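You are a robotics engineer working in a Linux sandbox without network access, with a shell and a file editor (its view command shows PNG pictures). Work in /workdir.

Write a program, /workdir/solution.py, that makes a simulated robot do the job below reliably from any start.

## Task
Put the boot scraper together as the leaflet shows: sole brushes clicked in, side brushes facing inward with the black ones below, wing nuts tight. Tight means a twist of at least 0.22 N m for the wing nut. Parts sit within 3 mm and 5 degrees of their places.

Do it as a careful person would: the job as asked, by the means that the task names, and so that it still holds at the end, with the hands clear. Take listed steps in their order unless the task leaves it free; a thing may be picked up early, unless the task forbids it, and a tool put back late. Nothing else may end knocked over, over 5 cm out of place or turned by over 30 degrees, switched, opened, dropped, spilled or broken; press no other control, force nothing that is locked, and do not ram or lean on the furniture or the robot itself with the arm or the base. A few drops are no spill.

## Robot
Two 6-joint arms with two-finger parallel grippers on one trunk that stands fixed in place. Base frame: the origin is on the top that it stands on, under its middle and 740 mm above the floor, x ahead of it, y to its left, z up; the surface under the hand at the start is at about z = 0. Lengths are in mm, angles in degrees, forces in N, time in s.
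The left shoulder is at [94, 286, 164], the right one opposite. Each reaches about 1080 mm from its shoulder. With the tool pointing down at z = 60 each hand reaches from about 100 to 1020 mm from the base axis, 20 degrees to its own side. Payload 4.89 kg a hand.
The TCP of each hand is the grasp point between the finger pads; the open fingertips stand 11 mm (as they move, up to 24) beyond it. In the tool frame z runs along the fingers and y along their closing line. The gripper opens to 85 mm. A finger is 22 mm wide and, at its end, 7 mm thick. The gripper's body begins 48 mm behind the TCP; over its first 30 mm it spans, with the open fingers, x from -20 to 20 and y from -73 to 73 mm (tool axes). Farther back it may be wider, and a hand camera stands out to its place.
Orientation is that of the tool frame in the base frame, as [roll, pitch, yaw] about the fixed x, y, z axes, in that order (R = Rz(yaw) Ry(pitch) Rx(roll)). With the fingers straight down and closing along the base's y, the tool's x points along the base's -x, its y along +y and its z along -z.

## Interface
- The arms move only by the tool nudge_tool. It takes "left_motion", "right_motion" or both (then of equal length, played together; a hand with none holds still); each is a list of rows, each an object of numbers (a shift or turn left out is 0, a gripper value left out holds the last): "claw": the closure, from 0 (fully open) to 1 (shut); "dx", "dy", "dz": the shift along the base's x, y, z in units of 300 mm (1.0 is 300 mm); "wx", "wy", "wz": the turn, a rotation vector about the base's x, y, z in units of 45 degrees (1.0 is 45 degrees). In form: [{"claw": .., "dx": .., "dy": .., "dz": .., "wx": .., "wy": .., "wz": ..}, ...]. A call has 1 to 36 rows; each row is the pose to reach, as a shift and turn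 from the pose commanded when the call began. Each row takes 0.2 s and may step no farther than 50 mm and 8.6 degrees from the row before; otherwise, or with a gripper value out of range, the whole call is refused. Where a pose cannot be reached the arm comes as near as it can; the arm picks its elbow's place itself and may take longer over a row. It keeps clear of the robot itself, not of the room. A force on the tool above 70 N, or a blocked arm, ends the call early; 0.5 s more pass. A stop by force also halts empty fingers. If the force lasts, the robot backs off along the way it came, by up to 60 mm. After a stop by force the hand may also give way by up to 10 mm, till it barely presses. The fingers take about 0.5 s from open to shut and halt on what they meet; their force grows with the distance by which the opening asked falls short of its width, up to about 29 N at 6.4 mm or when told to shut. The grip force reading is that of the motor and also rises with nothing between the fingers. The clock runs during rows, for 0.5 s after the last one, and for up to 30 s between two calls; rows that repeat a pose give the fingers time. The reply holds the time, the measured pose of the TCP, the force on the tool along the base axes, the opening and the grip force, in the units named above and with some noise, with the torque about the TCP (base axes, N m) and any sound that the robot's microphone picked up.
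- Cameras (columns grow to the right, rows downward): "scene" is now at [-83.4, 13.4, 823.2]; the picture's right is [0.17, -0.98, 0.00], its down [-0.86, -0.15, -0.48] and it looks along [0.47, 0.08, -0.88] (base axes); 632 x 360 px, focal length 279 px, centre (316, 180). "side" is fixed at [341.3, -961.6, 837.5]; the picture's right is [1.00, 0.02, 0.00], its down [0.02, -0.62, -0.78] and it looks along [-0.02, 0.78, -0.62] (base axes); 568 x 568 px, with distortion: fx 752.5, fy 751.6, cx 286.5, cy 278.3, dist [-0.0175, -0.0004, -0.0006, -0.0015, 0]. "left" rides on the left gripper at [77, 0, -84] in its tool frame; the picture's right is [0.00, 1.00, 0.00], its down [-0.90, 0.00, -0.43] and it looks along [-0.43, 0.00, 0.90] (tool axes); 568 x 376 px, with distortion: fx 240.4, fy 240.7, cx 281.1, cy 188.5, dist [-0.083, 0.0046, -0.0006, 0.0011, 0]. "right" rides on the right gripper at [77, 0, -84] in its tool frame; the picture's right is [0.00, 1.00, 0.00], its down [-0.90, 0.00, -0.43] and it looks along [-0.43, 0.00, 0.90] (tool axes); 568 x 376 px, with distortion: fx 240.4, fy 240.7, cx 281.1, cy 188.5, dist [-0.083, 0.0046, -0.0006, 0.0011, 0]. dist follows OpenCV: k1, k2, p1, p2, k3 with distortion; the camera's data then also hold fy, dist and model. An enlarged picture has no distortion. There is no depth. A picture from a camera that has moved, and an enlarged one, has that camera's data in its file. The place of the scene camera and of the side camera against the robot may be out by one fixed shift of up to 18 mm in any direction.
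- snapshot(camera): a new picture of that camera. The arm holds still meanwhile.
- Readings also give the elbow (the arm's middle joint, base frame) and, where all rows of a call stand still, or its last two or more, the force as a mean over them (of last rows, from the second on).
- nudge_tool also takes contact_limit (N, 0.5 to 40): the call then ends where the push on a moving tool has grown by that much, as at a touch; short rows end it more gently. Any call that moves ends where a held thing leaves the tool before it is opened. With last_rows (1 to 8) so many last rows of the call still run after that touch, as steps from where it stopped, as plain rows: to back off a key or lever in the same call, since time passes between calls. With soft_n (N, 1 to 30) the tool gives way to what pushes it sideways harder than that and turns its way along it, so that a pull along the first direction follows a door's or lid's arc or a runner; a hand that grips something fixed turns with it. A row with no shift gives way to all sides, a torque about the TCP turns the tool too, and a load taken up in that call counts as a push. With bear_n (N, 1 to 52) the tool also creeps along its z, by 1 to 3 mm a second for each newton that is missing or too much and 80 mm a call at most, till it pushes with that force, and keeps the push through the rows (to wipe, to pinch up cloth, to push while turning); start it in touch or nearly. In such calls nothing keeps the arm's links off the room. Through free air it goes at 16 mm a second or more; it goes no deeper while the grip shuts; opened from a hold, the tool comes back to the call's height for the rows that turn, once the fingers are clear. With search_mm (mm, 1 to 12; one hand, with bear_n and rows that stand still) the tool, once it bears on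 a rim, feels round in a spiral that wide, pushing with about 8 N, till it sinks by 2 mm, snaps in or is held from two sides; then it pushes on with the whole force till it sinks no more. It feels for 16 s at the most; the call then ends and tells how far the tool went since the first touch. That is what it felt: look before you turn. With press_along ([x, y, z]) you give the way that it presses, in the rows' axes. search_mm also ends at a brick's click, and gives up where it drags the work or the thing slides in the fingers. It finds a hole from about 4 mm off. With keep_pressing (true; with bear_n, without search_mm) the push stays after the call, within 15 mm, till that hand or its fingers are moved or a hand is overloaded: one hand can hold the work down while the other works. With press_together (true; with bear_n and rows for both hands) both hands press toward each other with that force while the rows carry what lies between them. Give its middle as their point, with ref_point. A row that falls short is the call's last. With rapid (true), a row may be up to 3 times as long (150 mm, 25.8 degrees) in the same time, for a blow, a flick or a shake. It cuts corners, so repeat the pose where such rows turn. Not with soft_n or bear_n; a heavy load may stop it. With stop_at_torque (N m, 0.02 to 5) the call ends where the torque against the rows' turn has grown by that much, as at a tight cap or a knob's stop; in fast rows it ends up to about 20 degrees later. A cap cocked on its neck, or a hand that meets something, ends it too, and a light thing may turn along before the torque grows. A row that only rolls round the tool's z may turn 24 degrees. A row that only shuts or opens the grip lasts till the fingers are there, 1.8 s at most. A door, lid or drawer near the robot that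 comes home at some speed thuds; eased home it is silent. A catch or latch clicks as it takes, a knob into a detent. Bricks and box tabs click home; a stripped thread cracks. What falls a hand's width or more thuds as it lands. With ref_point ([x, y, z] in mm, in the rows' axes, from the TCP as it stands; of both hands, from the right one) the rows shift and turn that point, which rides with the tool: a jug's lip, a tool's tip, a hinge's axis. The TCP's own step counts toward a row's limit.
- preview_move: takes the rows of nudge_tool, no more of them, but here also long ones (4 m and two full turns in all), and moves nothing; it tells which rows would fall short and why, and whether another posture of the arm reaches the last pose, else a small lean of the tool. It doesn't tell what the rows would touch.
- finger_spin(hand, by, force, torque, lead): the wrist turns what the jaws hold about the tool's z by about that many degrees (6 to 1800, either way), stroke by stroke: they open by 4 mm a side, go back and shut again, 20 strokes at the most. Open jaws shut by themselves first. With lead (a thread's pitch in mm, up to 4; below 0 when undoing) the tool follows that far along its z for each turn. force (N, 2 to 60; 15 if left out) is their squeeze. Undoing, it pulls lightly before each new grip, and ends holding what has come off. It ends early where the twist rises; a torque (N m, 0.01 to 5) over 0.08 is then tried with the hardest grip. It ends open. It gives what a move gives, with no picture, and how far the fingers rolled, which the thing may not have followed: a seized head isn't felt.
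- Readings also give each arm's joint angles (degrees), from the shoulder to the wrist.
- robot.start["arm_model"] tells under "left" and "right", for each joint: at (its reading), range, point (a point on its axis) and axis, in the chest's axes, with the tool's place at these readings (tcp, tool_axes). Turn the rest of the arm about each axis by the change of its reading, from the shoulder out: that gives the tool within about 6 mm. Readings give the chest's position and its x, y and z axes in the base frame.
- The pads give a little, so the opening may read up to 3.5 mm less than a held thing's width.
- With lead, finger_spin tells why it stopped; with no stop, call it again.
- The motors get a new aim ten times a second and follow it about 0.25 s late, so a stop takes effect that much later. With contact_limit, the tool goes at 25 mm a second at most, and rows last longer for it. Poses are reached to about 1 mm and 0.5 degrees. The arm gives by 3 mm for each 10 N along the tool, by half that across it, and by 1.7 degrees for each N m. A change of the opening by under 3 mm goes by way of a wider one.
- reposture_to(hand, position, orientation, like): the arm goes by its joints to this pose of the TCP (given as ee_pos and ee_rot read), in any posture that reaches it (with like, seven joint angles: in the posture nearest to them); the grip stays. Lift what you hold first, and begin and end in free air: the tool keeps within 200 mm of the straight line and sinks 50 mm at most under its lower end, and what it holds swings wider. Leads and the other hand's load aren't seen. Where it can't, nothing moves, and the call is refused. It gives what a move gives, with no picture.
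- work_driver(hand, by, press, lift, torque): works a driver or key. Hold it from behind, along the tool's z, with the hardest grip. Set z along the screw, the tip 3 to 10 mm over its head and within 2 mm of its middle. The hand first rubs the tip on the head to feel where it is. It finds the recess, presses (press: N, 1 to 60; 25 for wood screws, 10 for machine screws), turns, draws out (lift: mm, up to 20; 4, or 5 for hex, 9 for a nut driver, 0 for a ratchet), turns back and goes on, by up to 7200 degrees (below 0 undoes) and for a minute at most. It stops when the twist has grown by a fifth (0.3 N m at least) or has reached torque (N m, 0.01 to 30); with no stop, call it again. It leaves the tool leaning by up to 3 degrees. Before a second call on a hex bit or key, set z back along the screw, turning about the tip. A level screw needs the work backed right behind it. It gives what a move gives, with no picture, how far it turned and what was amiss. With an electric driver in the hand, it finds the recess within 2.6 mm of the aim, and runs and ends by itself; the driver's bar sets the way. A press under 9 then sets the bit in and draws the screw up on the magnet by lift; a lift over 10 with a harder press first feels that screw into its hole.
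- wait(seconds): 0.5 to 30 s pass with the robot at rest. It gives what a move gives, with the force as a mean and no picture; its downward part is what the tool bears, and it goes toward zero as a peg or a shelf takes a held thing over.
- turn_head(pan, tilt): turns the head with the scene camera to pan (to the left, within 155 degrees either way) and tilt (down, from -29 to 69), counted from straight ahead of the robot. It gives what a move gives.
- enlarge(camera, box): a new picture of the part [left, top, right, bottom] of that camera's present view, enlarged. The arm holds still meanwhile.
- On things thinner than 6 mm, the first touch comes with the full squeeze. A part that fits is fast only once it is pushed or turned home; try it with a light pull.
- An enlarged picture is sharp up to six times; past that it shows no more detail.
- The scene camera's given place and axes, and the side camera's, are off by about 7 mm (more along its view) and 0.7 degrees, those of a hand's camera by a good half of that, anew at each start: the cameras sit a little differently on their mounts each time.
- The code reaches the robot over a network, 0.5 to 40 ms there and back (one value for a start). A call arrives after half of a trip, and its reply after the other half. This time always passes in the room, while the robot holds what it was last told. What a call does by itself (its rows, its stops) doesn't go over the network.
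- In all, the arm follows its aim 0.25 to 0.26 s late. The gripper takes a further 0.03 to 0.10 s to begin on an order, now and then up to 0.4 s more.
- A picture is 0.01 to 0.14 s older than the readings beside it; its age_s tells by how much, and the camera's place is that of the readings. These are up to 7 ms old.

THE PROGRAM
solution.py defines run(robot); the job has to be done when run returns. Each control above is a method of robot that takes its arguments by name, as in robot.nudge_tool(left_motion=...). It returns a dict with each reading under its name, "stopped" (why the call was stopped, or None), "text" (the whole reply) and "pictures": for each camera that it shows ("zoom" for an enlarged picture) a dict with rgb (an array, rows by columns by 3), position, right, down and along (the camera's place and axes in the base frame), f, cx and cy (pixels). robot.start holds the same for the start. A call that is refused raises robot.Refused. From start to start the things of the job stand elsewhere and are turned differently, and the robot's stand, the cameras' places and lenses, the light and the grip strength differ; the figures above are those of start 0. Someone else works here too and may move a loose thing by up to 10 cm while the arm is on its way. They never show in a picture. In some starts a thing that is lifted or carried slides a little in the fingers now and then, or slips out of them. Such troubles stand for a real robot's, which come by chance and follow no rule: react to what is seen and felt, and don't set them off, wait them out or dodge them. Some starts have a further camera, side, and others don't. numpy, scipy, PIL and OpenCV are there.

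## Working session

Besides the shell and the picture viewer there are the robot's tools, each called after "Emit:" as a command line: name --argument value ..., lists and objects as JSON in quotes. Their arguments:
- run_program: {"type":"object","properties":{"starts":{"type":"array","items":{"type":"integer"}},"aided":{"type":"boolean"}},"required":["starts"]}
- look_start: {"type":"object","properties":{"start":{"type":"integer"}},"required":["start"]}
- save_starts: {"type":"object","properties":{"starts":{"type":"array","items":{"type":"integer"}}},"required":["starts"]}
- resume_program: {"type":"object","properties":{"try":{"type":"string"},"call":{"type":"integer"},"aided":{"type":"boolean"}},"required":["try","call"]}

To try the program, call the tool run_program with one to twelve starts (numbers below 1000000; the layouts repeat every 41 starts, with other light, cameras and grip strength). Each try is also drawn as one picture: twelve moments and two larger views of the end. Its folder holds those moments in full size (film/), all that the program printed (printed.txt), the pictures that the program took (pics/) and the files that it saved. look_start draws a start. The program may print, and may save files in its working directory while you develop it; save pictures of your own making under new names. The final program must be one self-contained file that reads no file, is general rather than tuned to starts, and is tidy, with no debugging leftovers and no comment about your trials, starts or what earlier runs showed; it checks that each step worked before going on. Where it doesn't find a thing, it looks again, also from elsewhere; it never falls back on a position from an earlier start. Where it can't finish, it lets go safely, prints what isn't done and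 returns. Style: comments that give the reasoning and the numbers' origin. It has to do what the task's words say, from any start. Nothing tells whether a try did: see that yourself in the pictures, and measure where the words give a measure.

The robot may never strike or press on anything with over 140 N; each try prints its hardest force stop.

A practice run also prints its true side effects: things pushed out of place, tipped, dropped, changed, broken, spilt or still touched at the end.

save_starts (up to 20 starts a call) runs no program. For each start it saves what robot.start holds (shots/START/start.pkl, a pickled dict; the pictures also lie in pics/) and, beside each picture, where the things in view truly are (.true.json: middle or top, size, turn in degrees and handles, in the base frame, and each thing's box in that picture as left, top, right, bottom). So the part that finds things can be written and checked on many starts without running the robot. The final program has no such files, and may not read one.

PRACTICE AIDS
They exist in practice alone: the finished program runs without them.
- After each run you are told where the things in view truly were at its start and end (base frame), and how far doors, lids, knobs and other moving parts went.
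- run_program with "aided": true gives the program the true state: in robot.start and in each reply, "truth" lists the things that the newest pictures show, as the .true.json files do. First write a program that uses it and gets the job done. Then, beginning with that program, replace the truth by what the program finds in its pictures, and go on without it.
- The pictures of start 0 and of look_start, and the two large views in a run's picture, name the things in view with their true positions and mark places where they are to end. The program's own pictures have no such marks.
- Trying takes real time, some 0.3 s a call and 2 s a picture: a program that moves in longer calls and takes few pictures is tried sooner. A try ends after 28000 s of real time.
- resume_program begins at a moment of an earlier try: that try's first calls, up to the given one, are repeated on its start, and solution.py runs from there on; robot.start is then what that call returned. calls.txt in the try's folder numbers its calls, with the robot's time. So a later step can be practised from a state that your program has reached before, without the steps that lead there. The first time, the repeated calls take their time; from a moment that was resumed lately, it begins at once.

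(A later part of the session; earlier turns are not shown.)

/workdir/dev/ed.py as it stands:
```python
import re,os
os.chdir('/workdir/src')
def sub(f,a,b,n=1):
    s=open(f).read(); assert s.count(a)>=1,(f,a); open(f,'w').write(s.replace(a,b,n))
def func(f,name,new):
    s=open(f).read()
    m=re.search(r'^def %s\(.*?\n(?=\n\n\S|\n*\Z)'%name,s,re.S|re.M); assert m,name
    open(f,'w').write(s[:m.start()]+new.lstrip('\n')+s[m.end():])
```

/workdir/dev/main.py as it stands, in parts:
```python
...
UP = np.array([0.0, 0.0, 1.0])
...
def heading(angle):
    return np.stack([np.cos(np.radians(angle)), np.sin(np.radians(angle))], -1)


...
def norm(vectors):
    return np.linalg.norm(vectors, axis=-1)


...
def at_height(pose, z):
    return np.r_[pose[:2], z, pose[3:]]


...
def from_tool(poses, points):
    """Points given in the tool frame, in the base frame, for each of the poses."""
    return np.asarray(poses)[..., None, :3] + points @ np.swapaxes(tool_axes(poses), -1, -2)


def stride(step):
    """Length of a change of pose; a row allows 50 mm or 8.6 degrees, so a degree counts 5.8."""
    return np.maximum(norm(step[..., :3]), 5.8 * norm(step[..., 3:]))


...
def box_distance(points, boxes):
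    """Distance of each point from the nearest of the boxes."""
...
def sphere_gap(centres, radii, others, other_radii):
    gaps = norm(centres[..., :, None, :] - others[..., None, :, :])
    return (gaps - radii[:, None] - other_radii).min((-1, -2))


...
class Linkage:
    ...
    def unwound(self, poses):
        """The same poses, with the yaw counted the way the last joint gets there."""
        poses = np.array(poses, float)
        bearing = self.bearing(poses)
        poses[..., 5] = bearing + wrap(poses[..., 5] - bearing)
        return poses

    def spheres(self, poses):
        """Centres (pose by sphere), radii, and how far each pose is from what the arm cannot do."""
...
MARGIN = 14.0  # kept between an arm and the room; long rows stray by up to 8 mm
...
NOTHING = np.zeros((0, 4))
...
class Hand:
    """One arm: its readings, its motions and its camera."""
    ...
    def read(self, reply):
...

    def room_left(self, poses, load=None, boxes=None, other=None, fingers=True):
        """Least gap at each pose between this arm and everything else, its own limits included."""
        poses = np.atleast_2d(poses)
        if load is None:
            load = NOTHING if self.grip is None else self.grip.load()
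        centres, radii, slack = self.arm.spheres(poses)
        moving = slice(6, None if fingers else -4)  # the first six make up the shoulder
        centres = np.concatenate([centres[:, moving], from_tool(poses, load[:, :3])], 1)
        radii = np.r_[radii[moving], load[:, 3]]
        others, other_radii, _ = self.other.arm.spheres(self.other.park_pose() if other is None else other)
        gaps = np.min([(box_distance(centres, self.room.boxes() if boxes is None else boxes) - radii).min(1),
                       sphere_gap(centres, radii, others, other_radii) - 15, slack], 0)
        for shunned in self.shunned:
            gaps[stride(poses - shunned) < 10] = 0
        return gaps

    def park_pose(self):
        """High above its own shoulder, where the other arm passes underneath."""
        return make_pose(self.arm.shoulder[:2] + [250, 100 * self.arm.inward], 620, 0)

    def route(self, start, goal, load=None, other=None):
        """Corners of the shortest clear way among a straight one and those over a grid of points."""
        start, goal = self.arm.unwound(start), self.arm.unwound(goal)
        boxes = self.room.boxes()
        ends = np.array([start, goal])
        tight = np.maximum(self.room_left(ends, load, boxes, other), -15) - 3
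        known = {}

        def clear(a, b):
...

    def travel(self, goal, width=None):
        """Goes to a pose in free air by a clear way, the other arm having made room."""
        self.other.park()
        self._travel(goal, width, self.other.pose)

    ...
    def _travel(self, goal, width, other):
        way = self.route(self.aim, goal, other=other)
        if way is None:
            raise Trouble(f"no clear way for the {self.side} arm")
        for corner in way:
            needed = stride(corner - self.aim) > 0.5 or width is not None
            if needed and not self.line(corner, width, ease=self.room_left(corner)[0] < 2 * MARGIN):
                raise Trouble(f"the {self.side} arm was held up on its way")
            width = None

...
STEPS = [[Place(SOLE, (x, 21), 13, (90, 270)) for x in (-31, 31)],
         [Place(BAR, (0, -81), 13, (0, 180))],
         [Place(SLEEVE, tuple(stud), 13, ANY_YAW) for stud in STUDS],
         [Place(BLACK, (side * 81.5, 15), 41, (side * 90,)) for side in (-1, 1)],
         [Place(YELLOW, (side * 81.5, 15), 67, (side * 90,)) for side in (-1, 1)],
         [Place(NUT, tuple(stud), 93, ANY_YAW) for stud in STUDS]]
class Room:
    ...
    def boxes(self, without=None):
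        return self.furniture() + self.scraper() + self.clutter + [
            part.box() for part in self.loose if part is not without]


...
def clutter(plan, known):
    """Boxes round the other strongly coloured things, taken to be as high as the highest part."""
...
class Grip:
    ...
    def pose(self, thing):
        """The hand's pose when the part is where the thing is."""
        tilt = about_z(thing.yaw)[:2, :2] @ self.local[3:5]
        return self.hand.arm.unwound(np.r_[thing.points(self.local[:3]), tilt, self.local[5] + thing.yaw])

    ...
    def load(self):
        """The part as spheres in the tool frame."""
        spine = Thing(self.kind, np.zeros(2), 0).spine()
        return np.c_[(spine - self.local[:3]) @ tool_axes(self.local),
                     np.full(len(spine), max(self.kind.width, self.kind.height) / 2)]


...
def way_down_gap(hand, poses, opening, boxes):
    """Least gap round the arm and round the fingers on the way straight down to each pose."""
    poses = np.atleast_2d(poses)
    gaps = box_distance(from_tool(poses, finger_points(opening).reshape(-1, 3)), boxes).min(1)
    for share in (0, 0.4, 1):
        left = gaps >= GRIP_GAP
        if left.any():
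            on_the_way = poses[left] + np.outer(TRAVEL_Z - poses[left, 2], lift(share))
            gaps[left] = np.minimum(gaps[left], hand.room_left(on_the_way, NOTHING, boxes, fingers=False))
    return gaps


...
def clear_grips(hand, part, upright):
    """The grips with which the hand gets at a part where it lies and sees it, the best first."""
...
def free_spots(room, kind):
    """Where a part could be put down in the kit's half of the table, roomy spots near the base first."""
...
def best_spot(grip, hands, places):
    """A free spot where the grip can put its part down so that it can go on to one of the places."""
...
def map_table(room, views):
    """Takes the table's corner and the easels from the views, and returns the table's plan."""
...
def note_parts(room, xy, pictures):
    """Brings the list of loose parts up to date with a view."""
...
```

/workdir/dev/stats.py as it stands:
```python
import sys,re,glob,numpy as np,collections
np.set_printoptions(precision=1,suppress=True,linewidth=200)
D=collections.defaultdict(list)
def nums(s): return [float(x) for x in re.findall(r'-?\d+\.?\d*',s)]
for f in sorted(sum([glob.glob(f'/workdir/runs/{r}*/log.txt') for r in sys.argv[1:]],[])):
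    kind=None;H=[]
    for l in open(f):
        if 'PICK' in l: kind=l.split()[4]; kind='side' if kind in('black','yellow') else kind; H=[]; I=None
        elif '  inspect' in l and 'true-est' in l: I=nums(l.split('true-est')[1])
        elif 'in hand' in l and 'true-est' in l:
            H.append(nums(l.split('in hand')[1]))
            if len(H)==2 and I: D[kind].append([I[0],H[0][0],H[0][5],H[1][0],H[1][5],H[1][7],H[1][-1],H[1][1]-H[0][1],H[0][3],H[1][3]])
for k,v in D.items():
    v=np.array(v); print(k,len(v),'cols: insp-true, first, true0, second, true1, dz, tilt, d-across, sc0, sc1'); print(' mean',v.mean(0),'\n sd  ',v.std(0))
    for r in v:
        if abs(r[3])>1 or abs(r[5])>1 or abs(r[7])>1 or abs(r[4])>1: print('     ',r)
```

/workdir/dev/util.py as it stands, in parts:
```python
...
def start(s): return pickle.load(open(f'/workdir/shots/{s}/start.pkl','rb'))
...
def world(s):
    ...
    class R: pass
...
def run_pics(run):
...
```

View /workdir/v/a.png

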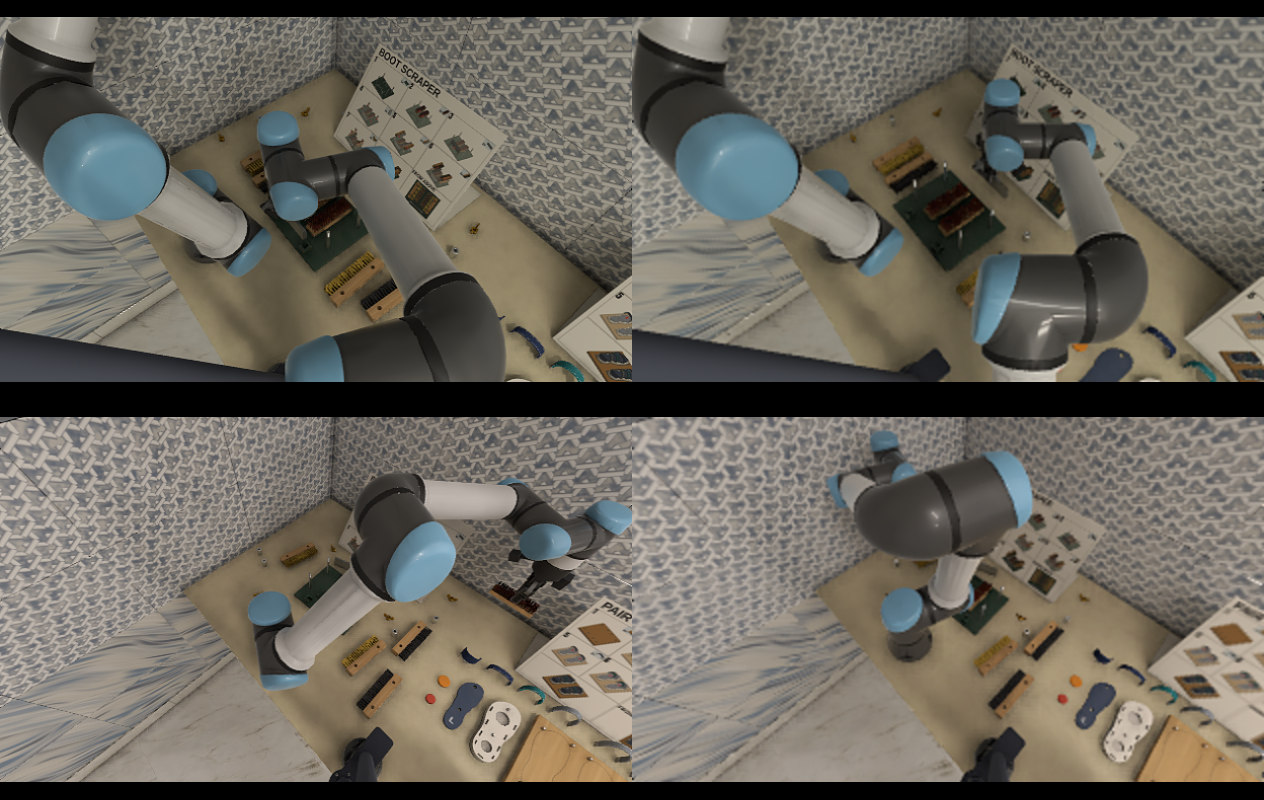

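```bash
cd /workdir/runs; c(){ cut -c1-${1:-190}; }; awk '$1>=286 && $1<=290' 019_start3/all.txt | c 200; awk '$1>=354 && $1<=366' 019_start11/all.txt | c 200;  awk '$1>=200 && $1<=206' 019_start12/all.txt | c 200
```

```text
   286 361.7 l r1  [348.2, 28.9, 27.8] [179.9, -0.1, 167.9] F [0.2, 0.2, -0.2] M [0.02, 0.01, -0.02] w 43.3  
   287 363.2 l r1  [348.2, 28.9, 27.9] [179.9, -0.1, 168.3] F [0.0, 0.0, 1.7] M [-0.04, 0.0, 0.01] w 36.1  
 288   363   in hand [ 0.78 -0.08  0.07  0.37] w 36.10 true-est [-0.7 -0.1] dz 0.0 yaw 0.7 tilt 1
   289 366.6 l r14  [347.4, 28.4, 176.8] [179.9, 0.0, 168.4] F [-0.3, 0.1, -0.3] M [0.03, 0.02, 0.02] w 32.0  
   290 369.6 l r9  [344.4, 411.3, 176.0] [-180.0, 0.2, -177.0] F [-0.4, 0.3, -0.6] M [0.01, 0.04, -0.04] w 32.0  
   354 608.3 r r1  [236.4, 312.2, 32.0] [179.9, 0.3, -3.4] F [0.3, -0.5, -0.4] M [0.02, 0.0, 0.01] w 65.9  
   355 609.8 r r1  [236.4, 312.2, 32.1] [179.8, 0.3, -3.4] F [0.2, 0.6, 0.4] M [0.01, 0.0, -0.04] w 52.8  
 356   610   in hand [ 0.22  0.06 -0.07  0.86] w 52.80 true-est [-0.3  0.1] dz 0.0 yaw 0.4 tilt 0
   357 613.2 r r14  [237.7, 312.4, 180.6] [180.0, -0.4, -3.4] F [2.8, 0.1, -4.2] M [0.08, -0.39, 0.02] w 52.8  
   358 614.5 r r2  [285.1, 308.1, 180.4] [180.0, 0.0, 0.0] F [-0.2, 0.7, -1.5] M [-0.04, 0.01, 0.0] w 52.8  
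   359 619.7 r r18 {'contact_limit': 4} [283.9, 307.6, 76.4] [180.0, 0.0, 0.0] F [-0.6, -0.1, -0.4] M [0.01, 0.03, 0.02] w 52.8 stopped in row 12 (right hand): the force on the tool changed by as much
   360 622.6 r r12  [285.9, 307.2, 179.4] [179.9, -0.1, -0.1] F [-0.2, -1.2, -0.9] M [-0.04, 0.0, 0.02] w 52.8  
   361 627.6 r r20  [261.3, -86.8, 179.8] [-179.9, 0.1, -148.9] F [0.7, 0.7, -0.7] M [0.01, 0.0, -0.04] w 52.8  
   362 629.0 r r4  [256.2, -166.9, 180.7] [-179.7, 0.3, -179.9] F [-0.3, 0.3, -0.8] M [0.01, 0.0, -0.02] w 52.8  
   363 634.1 r r18 {'contact_limit': 4} [256.3, -167.0, 76.1] [179.9, 0.0, -179.8] F [-0.5, 0.3, -0.7] M [-0.01, -0.02, -0.01] w 52.8 stopped in row 12 (right hand): the force on the tool changed by a
   364 637.1 r r12  [255.4, -167.1, 180.3] [179.9, 0.0, -179.7] F [-0.2, -0.4, -1.2] M [0.02, 0.01, -0.02] w 52.8  
   365 640.5 r r12  [119.8, -106.6, 180.1] [-180.0, -0.1, -90.1] F [0.2, 1.0, -0.9] M [0.0, -0.02, 0.01] w 52.8  
   366 645.7 r r18 {'contact_limit': 4} [119.2, -107.3, 75.5] [-180.0, -0.2, -90.2] F [0.3, -0.3, -1.2] M [-0.01, 0.01, -0.01] w 52.8 stopped in row 12 (right hand): the force on the tool changed by a
 202   294   base [ 0.3 -0.2] 0.05 true-est [ 0.8 -0.9] dz -0.2 yaw 0.0 tilt 0
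   203 297.6 r r14 {'contact_limit': 7.0} [230.0, 296.5, 111.0] [-180.0, -0.2, -89.6] F [-0.5, -0.2, -1.5] M [0.0, 0.01, 0.0] w 12.0  
 203   298 TROUBLE in line_up : the hand met something
   204 300.3 r r11  [229.1, 295.7, 179.8] [-180.0, -0.2, -89.6] F [0.2, 0.8, -2.2] M [-0.02, -0.02, 0.0] w 12.0  
   205 303.3 r r6  [468.5, 307.3, 181.6] [-179.9, 0.1, -90.1] F [-0.5, 0.0, -2.0] M [-0.02, 0.02, -0.03] w 12.0  
   206 310.1 r r17 {'contact_limit': 4} [469.8, 304.4, 57.6] [-180.0, 0.1, -90.1] F [-0.1, 0.2, -2.1] M [0.02, 0.0, -0.01] w 12.0  
```

```bash
cd /workdir/dev; cat tail_prev.py | head -60; cat > t18.py <<'E'
from util import *
import main as M,time
np.set_printoptions(precision=0,suppress=True,linewidth=170)
room,H=world(12); L,R=H
for p in ([227.9,296.1,118.3,0,0,90],[230,296.5,111,0,0,90],[229,296,180,0,0,90],[229,296,55,0,0,90]):
    p=R.arm.unwound(np.array(p,float)); c,r,sl=R.arm.spheres(p); o,ro,_=L.arm.spheres(L.park_pose())
    g=M.norm(c[0][:,None]-o[0][None])-r[:,None]-ro; i,j=np.unravel_index(g.argmin(),g.shape); print(p,g.min(),i-len(r),j,sl)
room,H=world(9); L,R=H; R.pose=R.park_pose()
part=[p for p in room.loose if p.kind is M.SOLE and p.xy[0]>500][0]
g=M.clear_grips(L,part,False)[0]; print(g.local,g.cost); room.loose=[p for p in room.loose if p is not part]; L.grip=g
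L.aim=L.pose=M.at_height(g.pose(part),180); print(L.aim,L.room_left(L.aim))
spot=M.best_spot(g,H,M.STEPS[0]); goal=M.at_height(g.pose(spot),180); print(spot.xy,goal,L.room_left(goal),L.route(L.aim,goal))
print(L.room_left(np.linspace(L.aim,goal,15)))
E
python3 t18.py; grep -h "contact_limit': 40" ../runs/019_start{1,7,12}/all.txt | cut -c1-170
```

```text
import pickle, time
OUT=open('log.txt','w',buffering=1)
NAMES={'sole brush':SOLE,'scraper bar':BAR,'spacer sleeve':SLEEVE,'stiff side brush':BLACK,'soft side brush':YELLOW,'wing nut':NUT,'scraper base':BASE}
def thing_of(t):
    k=NAMES[t['name']]
    return Thing(k,np.array(t['centre'][:2],float),t['yaw']-(90 if k in (SOLE,BLACK,YELLOW) else 0),t['foot_top_z'][0])
class Spy:
    def __init__(s,robot): s.r=robot; s.start=robot.start; s.Refused=robot.Refused; s.truth={}; s.note(robot.start)
    def note(s,r):
        for t in r.get('truth',[]):
            if t['name'] in NAMES: s.truth[(t['name'],round(t['centre'][0]/8),round(t['centre'][1]/8))]=t
        s.last=r
    def __getattr__(s,n):
        def f(**k):
            r=getattr(s.r,n)(**k); s.note(r); return r
        return f
def pack(p,hand,tag,**k):
    return dict(tag=tag,side=hand.side,pose=hand.pose,other=hand.other.pose,width=hand.width,img=cv2.imencode('.jpg',p.rgb,[cv2.IMWRITE_JPEG_QUALITY,98,cv2.IMWRITE_JPEG_SAMPLING_FACTOR,cv2.IMWRITE_JPEG_SAMPLING_FACTOR_444])[1],hidden=np.packbits(p.hidden),
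      place=p.given_place,axes=p.given_axes,focal=p.focal,centre=p.centre,dist=p.distortion,**k)
def prev(h,poses):
    poses=np.atleast_2d(poses)
    shifts=(poses[:,:3]-h.aim[:3])/300; turns=rotation_vector(tool_axes(poses)@tool_axes(h.aim).T)/45
    rows=[dict(zip(("dx","dy","dz","wx","wy","wz"),r.tolist())) for r in np.c_[shifts,turns]]
    r=h.robot.preview_move(**{h.side+'_motion':rows}); return r
def run(robot):
    D=[]; R_=[]
    room=Room(); L,R=Hand(robot,'left',room),Hand(robot,'right',room); L.other,R.other=R,L
    room.corner=np.array([736.,836.])
    print(robot.start['arm_model'],file=OUT)
    R.travel(make_pose((400,-150),350,0))
    for z,lean,yaw in ((400,70,160),(620,70,160)):
        R.line(R.arm.unwound(make_pose((400,-150),z,0,0)))
        R.line(R.arm.unwound(make_pose((300,-150),z,0,45))); R.line(R.arm.unwound(make_pose((300,-150),z,-20,60))); D.append(pack(R.snapshot(),R,'mast')); print(R.pose,file=OUT)
    R.line(make_pose((400,-150),400,0))
    R.travel(make_pose((330,200),260,60))
    t0=time.time()
    for x in range(140,341,40):
        for y in range(200,521,40):
            p=R.arm.unwound(make_pose((x,y),55,90)); r=prev(R,[at_height(p,260),p]); R_.append(('right',p,r['text']))
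    print(r.keys(),time.time()-t0,file=OUT)
    L.travel(make_pose((400,420),260,0))
    for x in range(100,301,25):
        for y in range(140,701,40):
          for yaw in (-90,0):
            p=make_pose((x,y),55,yaw); p=L.arm.unwound(p)
            mid=np.r_[L.arm.shoulder[:2]+330*heading(np.degrees(np.arctan2(y-420,x-60))),260,0,0,p[5]]
            r=prev(L,[mid,at_height(p,260),p]); R_.append(('left',p,r['text']))
    pickle.dump(dict(pics=D,truth=[],prev=R_),open('data.pkl','wb'))
[228. 296. 118.   0.   0.  90.] 16.898869760027736 -3 5 [245.]
[230. 296. 111.   0.   0.  90.] 19.546446115852234 -3 5 [246.]
[229. 296. 180.   0.   0.  90.] 33.09896713305345 -3 5 [239.]
[229. 296.  55.   0.   0.  90.] 22.95068082776551 -5 5 [252.]
[  6.  -0.  29.   0.  24. 180.] 24.0
[544. 464. 180.  11. -21.  27.] [23.]
[470. 404.] [464. 404. 180.  -0. -24.  -0.] [47.] [array([464., 404., 180.,  -0., -24.,  -0.])]
[23. 24. 26. 28. 29. 31. 33. 34. 36. 38. 39. 41. 43. 45. 47.]
   94 130.8 l r14 {'contact_limit': 40} [336.4, 171.6, 75.8] [-179.8, 0.0, -150.0] F [2.7, -8.9, 0.1] M [-0.17, -0.1, -0.05] w 7.7 stopped in row 5 (left hand): the force
   113 151.8 l r10 {'contact_limit': 40} [338.8, 167.7, 75.5] [-179.9, -0.2, -150.1] F [3.5, -9.1, 0.0] M [-0.17, -0.07, -0.08] w 7.7 stopped in row 5 (left hand): the fo
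   135 175.0 l r10 {'contact_limit': 40} [340.0, 163.0, 76.7] [-179.6, 0.2, -149.7] F [5.7, -10.0, -0.1] M [-0.12, 0.0, -0.05] w 7.4 stopped in row 5 (left hand): the for
   155 197.1 l r10 {'contact_limit': 40} [341.0, 161.3, 75.7] [179.7, 0.3, -150.1] F [2.8, -2.4, 0.3] M [-0.04, -0.04, -0.03] w 7.7 stopped in row 4 (left hand): the forc
   175 218.0 l r7 {'contact_limit': 40} [342.6, 155.7, 75.2] [-179.7, -0.4, -150.3] F [3.6, -11.1, 0.1] M [-0.23, -0.06, -0.02] w 7.7 stopped in row 5 (left hand): the fo
   194 238.3 l r7 {'contact_limit': 40} [344.8, 152.3, 77.4] [-179.6, 0.2, -150.0] F [5.1, -9.8, -0.3] M [-0.14, 0.0, 0.01] w 7.6 stopped in row 5 (left hand): the force 
   216 260.7 l r7 {'contact_limit': 40} [345.6, 148.0, 76.5] [179.8, -0.5, -150.1] F [1.4, -6.4, 0.0] M [-0.16, -0.06, -0.01] w 7.5 stopped in row 5 (left hand): the forc
   237 288.5 r r8 {'contact_limit': 40} [240.4, 144.5, 77.1] [-179.5, 0.3, -30.0] F [9.5, 16.8, 0.4] M [0.17, 0.0, 0.03] w 7.7  
   89 101.5 l r8 {'contact_limit': 40} [328.8, 21.9, 75.5] [179.7, 0.0, 59.8] F [10.0, -8.3, -0.4] M [-0.04, -0.19, 0.01] w 7.7 stopped in row 6 (left hand): the force on
   108 123.5 l r7 {'contact_limit': 40} [334.8, 18.0, 76.3] [-179.6, -0.1, 59.9] F [6.4, -3.1, 1.0] M [-0.14, -0.15, -0.01] w 8.0 stopped in row 6 (left hand): the force 
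   127 145.1 l r7 {'contact_limit': 40} [337.8, 14.7, 76.7] [-180.0, -0.2, 60.0] F [8.9, -5.8, 0.0] M [-0.05, -0.12, 0.04] w 7.7 stopped in row 5 (left hand): the force o
   85 102.8 l r7 {'contact_limit': 40} [371.5, 380.4, 73.9] [179.9, -0.3, 149.8] F [5.6, 8.3, -1.5] M [0.18, -0.12, -0.05] w 7.8 stopped in row 6 (left hand): the force o
   104 125.6 l r7 {'contact_limit': 40} [376.8, 389.7, 77.0] [-179.3, -0.4, 149.9] F [-14.3, -14.8, -5.1] M [0.17, -0.03, -0.05] w 7.5  
```

```bash
cd /workdir/dev; cat > t19.py <<'E'
from util import *
import main as M,re
np.set_printoptions(precision=0,suppress=True,linewidth=170)
room,H=world(3); L,R=H
D=pickle.load(open('/workdir/runs/016_start3/data.pkl','rb'))['prev']
o,ro,_=L.arm.spheres(L.park_pose()); out=[]
for side,p,t in D:
    if side=='right':
        c,r,sl=R.arm.spheres(np.linspace(p,M.at_height(p,260),12)); g=M.sphere_gap(c[:,6:],r[6:],o,ro)
        out.append((round(g.min()),round(g[0]),round(sl.min()),p[:2],t.split('\n')[0][:90] if 'short' in t else 'ok'))
for o_ in sorted(out,key=lambda a:a[0]):
    if -10<o_[0]<60: print(o_)
E
python3 t19.py; cat > t20.py <<'E'
from util import *
import main as M
np.set_printoptions(precision=0,suppress=True,linewidth=170)
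P=run_pics('019_start9'); print([(p.n,p.tag,p.pose) for p in P[-2:]])
E
python3 t20.py;  awk '$1>=73 && $1<=81' ../runs/019_start9/all.txt | cut -c1-150 | head -12
```

```text
(-9, -6, -180, array([140., 520.]), 'right hand would fall short: row 1, 2 (row 1: joint 3 at its end (1 is at the shoulder); s')
(3, 9, 206, array([180., 200.]), 'right hand would fall short: row 2 (row 2: the arm would meet the other arm; short by 142.')
(6, 6, -113, array([180., 480.]), 'right hand would fall short: row 1, 2 (row 1: joint 3 at its end (1 is at the shoulder); s')
(7, 12, 231, array([220., 280.]), 'right hand would fall short: row 2 (row 2: the arm would meet the other arm; short by 128.')
(12, 17, 219, array([220., 240.]), 'right hand would fall short: row 2 (row 2: the arm would meet the other arm; short by 113.')
(13, 18, 163, array([220., 320.]), 'right hand would fall short: row 2 (row 2: the arm would meet the other arm; short by 118.')
(21, 25, 92, array([220., 360.]), 'ok')
(24, 26, 21, array([220., 400.]), 'ok')
(26, 26, -52, array([220., 440.]), 'right hand would fall short: row 1 (row 1: joint 3 at its end (1 is at the shoulder); shor')
(30, 32, -187, array([180., 520.]), 'right hand would fall short: row 1, 2 (row 1: joint 3 at its end (1 is at the shoulder); s')
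(30, 90, 194, array([300., 280.]), 'ok')
(30, 101, 56, array([300., 360.]), 'ok')
(31, 36, 208, array([220., 200.]), 'ok')
(34, 96, 126, array([300., 320.]), 'ok')
(34, 129, 169, array([340., 280.]), 'ok')
(34, 139, 33, array([340., 360.]), 'ok')
(38, 134, 102, array([340., 320.]), 'ok')
(39, 39, -125, array([220., 480.]), 'right hand would fall short: row 1, 2 (row 1: joint 3 at its end (1 is at the shoulder); s')
(42, 50, 215, array([260., 280.]), 'ok')
(42, 62, 76, array([260., 360.]), 'ok')
(43, 92, 226, array([300., 240.]), 'ok')
(43, 105, -14, array([300., 400.]), 'ok')
(45, 57, 146, array([260., 320.]), 'ok')
(47, 131, 230, array([340., 240.]), 'ok')
(47, 144, -36, array([340., 400.]), 'right hand would fall short: row 1 (row 1: joint 3 at its end (1 is at the shoulder); shor')
(49, 76, -139, array([260., 480.]), 'right hand would fall short: row 1, 2 (row 1: joint 3 at its end (1 is at the shoulder); s')
(50, 54, 222, array([260., 240.]), 'ok')
(51, 65, 5, array([260., 400.]), 'ok')
(51, 65, -67, array([260., 440.]), 'right hand would fall short: row 1, 2 (row 1: joint 3 at its end (1 is at the shoulder); s')
(51, 105, -85, array([300., 440.]), 'right hand would fall short: row 1, 2 (row 1: joint 3 at its end (1 is at the shoulder); s')
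(51, 145, -107, array([340., 440.]), 'right hand would fall short: row 1, 2 (row 1: joint 3 at its end (1 is at the shoulder); s')
(52, 113, -157, array([300., 480.]), 'right hand would fall short: row 1, 2 (row 1: joint 3 at its end (1 is at the shoulder); s')
(54, 139, -178, array([340., 480.]), 'right hand would fall short: row 1, 2 (row 1: joint 3 at its end (1 is at the shoulder); s')
(55, 62, -199, array([220., 520.]), 'right hand would fall short: row 1, 2 (row 1: joint 3 at its end (1 is at the shoulder); s')
(58, 90, -213, array([260., 520.]), 'right hand would fall short: row 1, 2 (row 1: joint 3 at its end (1 is at the shoulder); s')
[(72, 'calibrate', array([247., 195., 191., -13.,  -2., 100.])), (75, 'inspect', array([545., 466.,  99.,  11., -21.,  27.]))]
   73 88.5 l r18  [544.6, 466.1, 180.1] [179.9, 23.9, -153.2] F [-1.3, -1.8, -0.5] M [0.0, 0.02, 0.0] w 52.2  
   74 92.9 l r13 {'contact_limit': 7.0} [544.8, 465.8, 99.0] [179.9, 23.9, -153.2] F [-0.1, -0.2, -0.2] M [-0.01, 0.02, 0.0] w 52.2  
  75    93   inspect [-0.1 -1.7] 0.51 true-est [-1.2  0.3] dz 0.0 yaw -0.1 tilt 0
   76 95.3 l r7 {'contact_limit': 7.0} [545.2, 464.0, 68.5] [179.9, 23.9, -153.2] F [-0.2, 0.3, 0.5] M [0.0, 0.02, -0.01] w 52.2  
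   77 97.8 l r8 {'contact_limit': 7.0} [544.3, 464.0, 28.7] [179.9, 23.9, -153.2] F [0.8, 0.1, 0.3] M [0.01, 0.02, 0.03] w 52.2  
   78 98.6 l r1  [545.7, 465.1, 28.8] [179.9, 23.9, -152.7] F [0.0, -0.1, 0.5] M [-0.02, -0.01, 0.01] w 52.2  
   79 99.3 l r1  [544.8, 464.3, 28.5] [179.9, 23.9, -152.7] F [0.8, 0.5, -1.0] M [-0.02, 0.01, 0.03] w 52.2  
   80 100.7 l r1  [544.9, 464.3, 28.6] [-180.0, 24.4, -152.6] F [-1.0, -0.9, 0.5] M [0.01, -0.03, 0.03] w 35.9  
   81 104.0 l r14  [544.6, 465.6, 180.3] [179.9, 24.1, -152.7] F [-0.1, 0.5, 0.5] M [0.01, -0.01, 0.04] w 32.3  
  81   104 TROUBLE in put_down : no clear way for the left arm
  81   104 TROUBLE in put_down : no clear way for the left arm
  81   104 TROUBLE in put_down : no clear way for the left arm
```

```bash
cd /workdir/dev; cat >> util.py <<'E'
def replay_room(run,s):
    import main as M
    P=run_pics(run); room,H=world(s); L=[p for p in P if p.tag=='look_down'][:16]
    last={p.meta['side']:p.camera.mount for p in P}
    for p in L: p.camera.mount=last[p.meta['side']]
    views=[(L[i].arg,L[i:i+2]) for i in range(0,len(L),2)]
    room.base=[p for p in P if p.tag=='inspect'][0].base; room.loose=[]; room.clutter=[]
    plan=M.map_table(room,views)
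    for v in views: M.note_parts(room,*v)
    room.clutter=M.clutter(plan,room.boxes())
    return room,H
E
cat > t20.py <<'E'
from util import *
import main as M,time
np.set_printoptions(precision=0,suppress=True,linewidth=170)
room,H=replay_room('019_start9',9); L,R=H; R.pose=R.park_pose()
part=[p for p in room.loose if p.kind is M.SOLE and p.xy[0]>500][0]
g=M.clear_grips(L,part,False)[0]; print(g.local,g.cost); room.loose=[p for p in room.loose if p is not part]; L.grip=g
L.aim=L.pose=np.array([544.6,465.6,180.3,11,-21,27.3]); print(L.aim,L.room_left(L.aim))
spot=M.best_spot(g,H,M.STEPS[0]); goal=M.at_height(g.pose(spot),180); t0=time.time(); print(spot.xy,goal,L.room_left(goal),L.route(L.aim,goal),time.time()-t0)
print(L.room_left(np.linspace(L.aim,goal,15)))
print(L.room_left(np.linspace(goal,M.at_height(goal,450),15)))
E
python3 t20.py
```

```text
[ -6.   0.  29.  -0. -24.   0.] 24.0
[545. 466. 180.  11. -21.  27.] [26.]
[ 420. -142.] [ 420. -148.  180.   24.   -0.   90.] [48.] [array([ 420., -148.,  180.,   24.,   -0.,   90.])] 0.028461933135986328
[26. 39. 31. 18. 27. 36. 46. 56. 66. 74. 81. 88. 77. 62. 48.]
[ 48.  48.  48.  48.  48.  48.  48.  48.  44.  39.  22.  -0. -24. -47. -72.]
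```

```bash
cd /workdir/dev; cp main.py main_old.py; python3 - <<'E'
from ed import *
s=open('p4_hand.py').read()
a=s.index('    def room_left('); b=s.index('    def park_pose(')
s=s[:a]+'''    def room_left(self, poses, load=None, boxes=None, other=None, fingers=True):
        """Least gap at each pose between this arm and everything else, its own limits included."""
        poses = np.atleast_2d(poses)
        if load is None:
            load = NOTHING if self.grip is None else self.grip.load()
        centres, radii, slack = self.arm.spheres(poses)
        others, other_radii, _ = self.other.arm.spheres(self.other.park_pose() if other is None else other)
        # The arms keep about 20 mm between these spheres by themselves, and stop there.
        gaps = [slack, sphere_gap(centres[:, 6:], radii[6:], others, other_radii) - 22]
        boxes = self.room.boxes() if boxes is None else boxes
        moving = slice(6, None if fingers else -4)  # the first six make up the shoulder
        gaps.append((box_distance(centres[:, moving], boxes) - radii[moving]).min(1))
        if len(load):
            carried = from_tool(poses, load[:, :3])
            gaps += [(box_distance(carried, boxes) - load[:, 3]).min(1),
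                     sphere_gap(carried, load[:, 3], centres[:, :29], radii[:29]),  # up to the wrist
                     sphere_gap(carried, load[:, 3], others, other_radii)]
        gaps = np.min(gaps, 0)
        for shunned in self.shunned:  # and all that lies under it
            gaps[(stride(at_height(shunned, 0) - poses * [1, 1, 0, 1, 1, 1]) < 10) & (poses[:, 2] < shunned[2] + 10)] = 0
        return gaps

'''+s[b:]
a=s.index('    def route('); b=s.index('    def travel(')
s=s[:a]+'''    def route(self, start, goal, other=None):
        """The corners of a short, clear way, or None."""
        ends = start, goal = self.arm.unwound([start, goal])
        boxes = self.room.boxes()
        tight = np.maximum(self.room_left(ends, None, boxes, other), -15) - 3

        def clear(poses):
            # Near an end that lies closer to something, the margin grows from what is there.
            needed = np.minimum(MARGIN, (tight + 0.1 * stride(poses[:, None] - ends)).min(1))
            return self.room_left(poses, None, boxes, other) >= needed

        def joins(a, b):
            return clear(np.linspace(a, b, int(stride(b - a) / 20) + 2)[1:]).all()

        if joins(start, goal):
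            return [goal]
        middle = (start + goal) / 2
        spots = [start[:2], goal[:2], middle[:2]] + [
            self.arm.shoulder[:2] + reach * heading(angle * self.arm.inward)
            for reach, angle in itertools.product((260, 360, 470), (-30, -5, 20, 45, 70))]
        turns = [start[3:], goal[3:], middle[3:], start[3:] * UP, goal[3:] * UP]
        stops = self.arm.unwound([np.r_[xy, z, turn] for xy, z, turn in
                                  itertools.product(spots, (200, 270, 350, 450, 560), turns)])
        stops = np.unique(stops[clear(stops)].round(1), axis=0)
        # Ways grow from both ends, by way of the stops with the least detour first, till they meet.
        trees = [[start]], [[goal]]
        for stop in sorted(stops, key=lambda stop: stride(stop - ends).sum() + 0.3 * norm(stop[:3] - ends[:, :3]).sum()):
            links = [next((way for way in tree[:1] + sorted(tree[1:], key=lambda way: stride(way[-1] - stop))[:3]
                           if joins(way[-1], stop)), None) for tree in trees]
            if all(links):
                way, corners = links[0] + [stop] + links[1][::-1], [0]
                while corners[-1] < len(way) - 1:  # leaves out the corners that are not needed
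                    corners.append(next((i for i in range(len(way) - 1, corners[-1] + 1, -1)
                                         if joins(way[corners[-1]], way[i])), corners[-1] + 1))
                return [way[i] for i in corners[1:]]
            for tree, link in zip(trees, links):
                tree += [link + [stop]] if link else []
        return None

'''+s[b:]
s=s.replace("way = self.route(self.aim, goal, other=other)","way = self.route(self.aim, goal, other)")
open('p4_hand.py','w').write(s)
sub('p8_grip.py','for share in (0, 0.4, 1):','for share in (0, 0.25, 0.5, 1):')
E
./build.sh tail_log.py; cat > t21.py <<'E'
from util import *
import main as M,time,main_old as O
np.set_printoptions(precision=0,suppress=True,linewidth=170)
rng=np.random.default_rng(1); res=[]
for s in (1,3,7,8,9,12):
    room,H=world(s)
    for n in range(22):
        h=H[n%2]; h.other.pose=h.other.park_pose(); part=room.loose[rng.integers(len(room.loose))]
        G=M.clear_grips(h,part,False)
        if not G: continue
        g=G[int(len(G)*rng.random()**3)]; h.grip=g; a=M.at_height(g.pose(part),180)
        spots=M.free_spots(room,part.kind)[:200]; 
        for _ in range(20):
            sp=spots[rng.integers(len(spots))]; b=M.at_height(g.pose(M.replace(sp,yaw=sp.yaw+180*rng.integers(2))),180)
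            if h.room_left(b)[0]>12: break
        else: continue
        if n%3==0: b=h.park_pose()
        r=[]
        for f in (lambda:O.Hand.route(h,a,b),lambda:h.route(a,b)):
            t0=time.time(); w=f(); r+=[np.nan if w is None else M.stride(np.diff([a]+w,axis=0)).sum(),len(w or []),time.time()-t0]
        res.append(r)
        if np.isnan(r).any(): print(s,h.side,part.kind.name,a,b,np.array(r),h.room_left(np.array([a,b])))
        h.grip=None
res=np.array(res); ok=~np.isnan(res).any(1); print(len(res),np.isnan(res).sum(0)); np.set_printoptions(precision=2); print(res[ok].mean(0),np.nanmax(res,0))
E
python3 t21.py
```

```text
116 [0 0 0 0 0 0]
[752.43   1.09   0.04 747.2    1.1    0.08] [2053.25    2.      0.39 2053.25    3.      3.44]
```

```bash
cd /workdir/dev; cat > t20.py <<'E'
from util import *
import main as M,time,main_old as O
np.set_printoptions(precision=0,suppress=True,linewidth=170)
room,H=replay_room('019_start9',9); L,R=H; R.pose=R.park_pose()
part=[p for p in room.loose if p.kind is M.SOLE and p.xy[0]>500][0]
g=M.clear_grips(L,part,False)[0]; room.loose=[p for p in room.loose if p is not part]; L.grip=g
L.aim=L.pose=np.array([544.6,465.6,180.3,11,-21,27.3])
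n=0
for sp in M.free_spots(room,M.SOLE)[:60]:
  for turn in (0,180):
    p=g.pose(M.replace(sp,yaw=sp.yaw+turn))
    if M.way_down_gap(L,p,g.opening,room.boxes())[0]>12:
        b=M.at_height(p,180); n+=1; o=O.Hand.route(L,L.aim,b); t0=time.time(); w=L.route(L.aim,b)
        if o is None or w is None: print(b,L.room_left(b),o,w,time.time()-t0)
print(n)
E
python3 t20.py
```

```text
22
```

```bash
cd /workdir/dev; grep -h "tight\|start nut" ../runs/019_start*/log.txt | awk '{printf "%s %s %s %s; ",$3,$4,$5,$6}'; echo; grep -h "slide " ../runs/019_start*/log.txt | awk '{printf "%s %s %s; ",$4,$5,$7}'; echo; grep -h "  thread\|click" ../runs/019_start*/log.txt | awk '{printf "%s %s %s; ",$4,$5,$7}'; echo; grep -H "TROUBLE" ../runs/019_start{1,2,5,7,8,10}/log.txt | cut -c9-150; grep -h calibrate ../runs/019_start*/log.txt | cut -c1-130; python3 stats.py 019 | cut -c1-100
```

```text
start nut True 6.27; tight 9.92 0.41 ; start nut True 6.47; tight 10.56 0.43 ; start nut True 6.17; tight 10.24 0.65 ; start nut True 6.07; tight 10.88 0.45 ; start nut True 5.89; tight 10.88 0.44 ; start nut True 6.29; tight 10.72 0.64 ; start nut True 6.39; tight 10.56 0.43 ; start nut True 5.79; tight 11.20 0.64 ; start nut True 6.15;    ; line 1570, in tighten; start nut True 6.20; tight 10.24 0.59 ; start nut True 6.00; tight 11.68 0.46 ; start nut True 6.20; tight 11.20 0.55 ; start nut True 6.40;    ; line 1570, in tighten; start nut True 6.39; tight 10.24 0.44 ; start nut True 6.29; tight 9.76 0.46 ; start nut True 5.89; tight 10.72 0.51 ; start nut True 6.09; tight 11.84 0.44 ; start nut True 5.83; tight 10.08 0.41 ; start nut True 6.03; tight 12.00 0.69 ; start nut True 6.23; tight 11.84 0.49 ; start nut True 6.03; tight 11.52 0.52 ; 
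True 1.47 15; True 1.37 6; True 0.07 8; True 0.57 6; True 0.97 6; True 0.99 3; True -0.11 6; True -0.21 7; True -0.31 5; True 0.29 5; True -0.19 4; True -0.78 6; True 1.15 3; True -0.15 6; True 0.05 25; True -0.05 5; True 0.25 6; True 1.48 14; True 0.20 8; True 0.60 7; True 0.60 6; True -0.00 6; True -0.11 8; True -0.01 6; True 1.29 5; True 0.79 5; True -0.01 5; True 1.03 5; True -0.07 12; True -0.17 18; True 0.03 9; True -0.27 5; 
True 0.27 ; True 0.17 ; True 56.70 5; True 56.50 5; True 55.90 5; True 55.80 3; True 0.19 ; True -0.41 ; True 56.90 4; True 53.70 5; True 54.20 5; True 52.30 4; True -0.29 ; True -0.29 ; True 56.60 5; True 56.20 5; True 55.20 5; True 54.10 4; True -0.09 ; True -1.09 ; True 0.05 ; True 0.05 ; True 55.20 4; True 52.30 4; True 54.70 6; True 55.00 5; True -0.15 ; True -0.32 ; True -0.62 ; True 55.10 5; True 55.80 6; True 56.30 6; True 54.00 6; True -0.21 ; True 3.09 ; True 54.20 5; True 54.40 5; True 55.80 5; True 53.80 5; True 0.03 ; True 0.03 ; True 55.50 5; True 54.30 5; True 53.90 4; True 54.60 5; 
019_start2/log.txt: 370   666 TROUBLE in line_up : the black side brush has slid in the fingers
019_start2/log.txt: 394   712 TROUBLE in line_up : the black side brush has slid in the fingers
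019_start5/log.txt: 233   357 TROUBLE in locate_base : the studs are not where they were
019_start8/log.txt: 122   183 TROUBLE in pick_up : the hand met something
019_start8/log.txt: 137   217 TROUBLE in pick_up : the hand met something
019_start10/log.txt: 176   277 TROUBLE in pick_up : the fingers did not close on the sleeve
  71    61 calibrate True [277.7 275.8] 265.52 0.03 true-est [1.3 0.2] dz -0.0 yaw -0.5 tilt 0
  72    62 calibrate True [316.6  87.5] 270.76 0.11 true-est [ 0.4 -0.5] dz -0.1 yaw 0.2 tilt 0
  72    68 calibrate True [273.9 130.4] 269.93 0.49 true-est [ 1.1 -0.4] dz -0.5 yaw 0.1 tilt 0
  74    69 calibrate True [301.4 279.4] 269.18 0.20 true-est [ 0.6 -1.4] dz -0.2 yaw -0.2 tilt 0
  72    61 calibrate True [315.2  82.3] 270.46 0.15 true-est [0.8 0.7] dz -0.1 yaw 0.5 tilt 0
  72    65 calibrate True [308.6 377.9] 272.35 0.23 true-est [0.4 0.1] dz -0.2 yaw -0.3 tilt 0
  75    72 calibrate True [352.6 284.3] 270.50 0.42 true-est [ 1.4 -0.3] dz -0.4 yaw -0.5 tilt 0
  77    66 calibrate True [242.1  83.9] 344.74 0.02 true-est [-0.1  1.1] dz -0.0 yaw 0.3 tilt 0
  72    61 calibrate True [303.9  84.3] 6.45 0.17 true-est [0.1 1.7] dz -0.2 yaw 0.6 tilt 0
  72    67 calibrate True [258.5 124.9] 270.77 -0.00 true-est [1.5 0.1] dz 0.0 yaw 0.2 tilt 0
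sole 17 cols: insp-true, first, true0, second, true1, dz, tilt, d-across, sc0, sc1
 mean [-0.1 -0.3 -0.1 -0.5  0.3 -0.1  0.1 -0.1  0.4  0.5] 
 sd   [0.9 0.8 1.  0.4 0.5 0.8 0.2 0.4 0.  0. ]
      [-0.9 -0.2 -0.9 -1.4 -0.4 -0.2  0.   0.3  0.4  0.5]
      [-0.1 -0.6 -0.1 -1.   0.  -3.1  0.   0.   0.4  0.5]
scraper 9 cols: insp-true, first, true0, second, true1, dz, tilt, d-across, sc0, sc1
 mean [-0.   0.  -0.1 -0.5 -0.2 -0.4  0.4 -0.1  0.6  0.5] 
 sd   [0.7 0.2 0.6 1.2 0.5 1.2 0.5 0.2 0.  0. ]
      [-0.  -0.3 -0.  -3.8 -0.2 -3.8  0.  -0.2  0.6  0.4]
sleeve 28 cols: insp-true, first, true0, second, true1, dz, tilt, d-across, sc0, sc1
 mean [ 0.1  0.2  0.  -0.2 -0.2  0.   0.1  0.1  0.6  0.6] 
 sd   [0.4 0.5 0.4 0.4 0.5 0.4 0.3 0.9 0.1 0. ]
      [-0.6  1.8 -0.6 -1.7 -1.7 -0.2  0.   4.8  0.1  0.5]
side 27 cols: insp-true, first, true0, second, true1, dz, tilt, d-across, sc0, sc1
 mean [-0.   0.   0.  -0.4 -0.1 -0.2  0.3 -0.2  0.9  0.8] 
 sd   [0.5 0.4 0.6 1.  0.4 1.  0.6 0.5 0.  0.1]
      [ 0.6  0.   0.6  0.1  1.2 -0.   0.   0.2  0.9  0.9]
      [ 0.7  0.3  0.7 -0.2 -0.1 -0.3  0.  -1.1  0.8  0.9]
      [-0.1  0.5  0.8  0.4 -0.6 -0.4  0.   1.3  0.9  0.9]
      [-0.6  0.  -1.6 -2.2 -1.3 -4.3  0.  -0.5  0.8  0.6]
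      [-0.7 -0.3 -0.7 -4.7 -0.2 -2.9  0.  -1.   0.8  0.7]
      [-1.2 -0.9 -1.2 -1.  -0.7  0.4  0.  -0.3  0.8  0.9]
      [-0.1  0.4 -0.3 -0.6 -0.5  0.3  2.  -1.4  0.9  0.8]
wing 21 cols: insp-true, first, true0, second, true1, dz, tilt, d-across, sc0, sc1
 mean [-0.1 -0.2 -0.   0.1  0.1 -0.   0.5 -0.   0.4  0.4] 
 sd   [0.4 0.2 0.4 0.3 0.5 0.3 0.7 0.4 0.  0. ]
      [-0.  -0.4 -0.   0.2  0.  -0.3  0.  -1.2  0.4  0.3]
```

```bash
cd /workdir/runs; c(){ cut -c1-${1:-190}; }; awk '$1>=110 && $1<=160' 019_start8/log.txt | c 150; awk '$1>=119 && $1<=122' 019_start8/all.txt | c 170; echo; awk '$1>=205 && $1<=275' 019_start5/log.txt | c 150; grep -H "slide " 019_start*/log.txt | awk '$8>9' | c 120
```

```text
 112   156    ! ['heard: snap'] None
 112   156   click True 0.03
 114   161 FITTED sole brush (-31, 21)
 114   161 PICK left sole brush [410.  503.4] local [  0.    7.5  37.8 -30.    0.    0. ] open 56 cost 95.44
 119   177   inspect [-2.9  3.1] -1.42 true-est [-0.2  1.4] dz 0.0 yaw 2.1 tilt 0
 122   183 TROUBLE in pick_up : the hand met something
 124   187 search sole brush [407.1 506.4]
 127   190   known [(338, 442, 0.87)]
 127   190 PICK right sole brush [337.8 442.2] local [30.   2.1 28.8 -8.   0.   0. ] open 48 cost 64.81
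 133   209   inspect [ 0.1 -0.5] 0.14 true-est [-0.2  0.7] dz 0.0 yaw 0.1 tilt 0
 137   217 TROUBLE in pick_up : the hand met something
 139   221 search sole brush [337.9 441.7]
 144   229   known [(339, 441, 0.61)]
 144   229 PICK right sole brush [339.  441.2] local [ 30.    2.1  28.8  -8.    0.  180. ] open 48 cost 71.52
 149   244   inspect [-1.4 -0.4] 0.13 true-est [0.4 0.3] dz 0.0 yaw -0.0 tilt 0
 160   274 PUT [ 146.  -119.4]
 160   274 PICK right sole brush [ 146.  -119.4] local [ 0.  0. 28.  0.  0.  0.] open 52 cost 0.00
 119   177   inspect [-2.9  3.1] -1.42 true-est [-0.2  1.4] dz 0.0 yaw 2.1 tilt 0
   120 179.5 l r7 {'contact_limit': 7.0} [406.9, 496.7, 78.8] [-150.4, -0.2, -12.0] F [-0.2, 0.6, -0.6] M [0.01, -0.01, 0.0] w 56.3  
   121 180.2 l r1  [406.3, 498.7, 78.6] [-149.9, 0.1, -12.0] F [-0.4, 0.0, -0.4] M [0.02, -0.04, -0.01] w 56.3  
   122 182.9 l r8 {'contact_limit': 7.0} [405.5, 497.5, 41.8] [-150.1, 0.1, -12.0] F [1.2, -0.1, 2.6] M [-0.11, 0.01, 0.01] w 56.3 stopped in row 8 (left hand): the force
 122   183 TROUBLE in pick_up : the hand met something

 206   326   thread True 55.10 calls 5
 208   330 FITTED sleeve (np.float64(-95.0), np.float64(65.0))
 208   330 PICK left sleeve [353.7 665.3] local [ 0.   0.  28.3  0.   0.  30. ] open 36 cost 0.00
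 211   339   inspect [ 0.6 -0. ] 0.00 true-est [-0.1 -1.4] dz 0.0 yaw 0.0 tilt 0
 215   345   in hand [0.08 1.3  0.   0.64] w 17.60 true-est [-0.4  0.1] dz 0.0 yaw 0.0 tilt 1
 233   357 TROUBLE in locate_base : the studs are not where they were
 238   375 PUT [169.6 180.8]
 241   378 PICK left sleeve [496.5 327.9] local [ 0.   0.  28.3  0.   0.   0. ] open 36 cost 0.00
 244   386   inspect [0.4 1.6] 0.00 true-est [ 0.1 -0.4] dz 0.0 yaw 0.0 tilt 0
 250   393   in hand [-0.08  0.83  0.    0.65] w 17.70 true-est [0.1 0.1] dz 0.0 yaw 0.0 tilt 1
 256   399   base [-1.8 -1.6] -0.15 true-est [ 2.  -0.9] dz 0.0 yaw -0.7 tilt 0
 258   403   in hand [-0.12  0.96  0.    0.61] w 17.70 true-est [ 0.1 -0.3] dz 0.1 yaw 0.0 tilt 1
 266   419   thread True 55.80 calls 6
 268   423 FITTED sleeve (np.float64(95.0), np.float64(-35.0))
 268   423 PICK left sleeve [169.6 180.8] local [ 0.   0.  28.3  0.   0.   0. ] open 36 cost 0.00
 271   430   inspect [-0.1  0.5] 0.00 true-est [ 0.5 -0.2] dz 0.0 yaw 0.0 tilt 0
 275   436   in hand [0.92 0.87 0.   0.65] w 17.90 true-est [0.5 0.1] dz 1.0 yaw 0.0 tilt 0
019_start1/log.txt: 357   494   slide True 1.47 calls 15 xy [ 0.  -1.3]
019_start2/log.txt: 445   800   slide True 0.05 calls 25 xy [0.2 0.7]
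019_start5/log.txt: 176   278   slide True 1.48 calls 14 xy [-0.2 -1.4]
019_start8/log.txt: 365   630   slide True -0.07 calls 12 xy [-1.2  0.2]
019_start8/log.txt: 406   691   slide True -0.17 calls 18 xy [ 1.4 -0.3]
```

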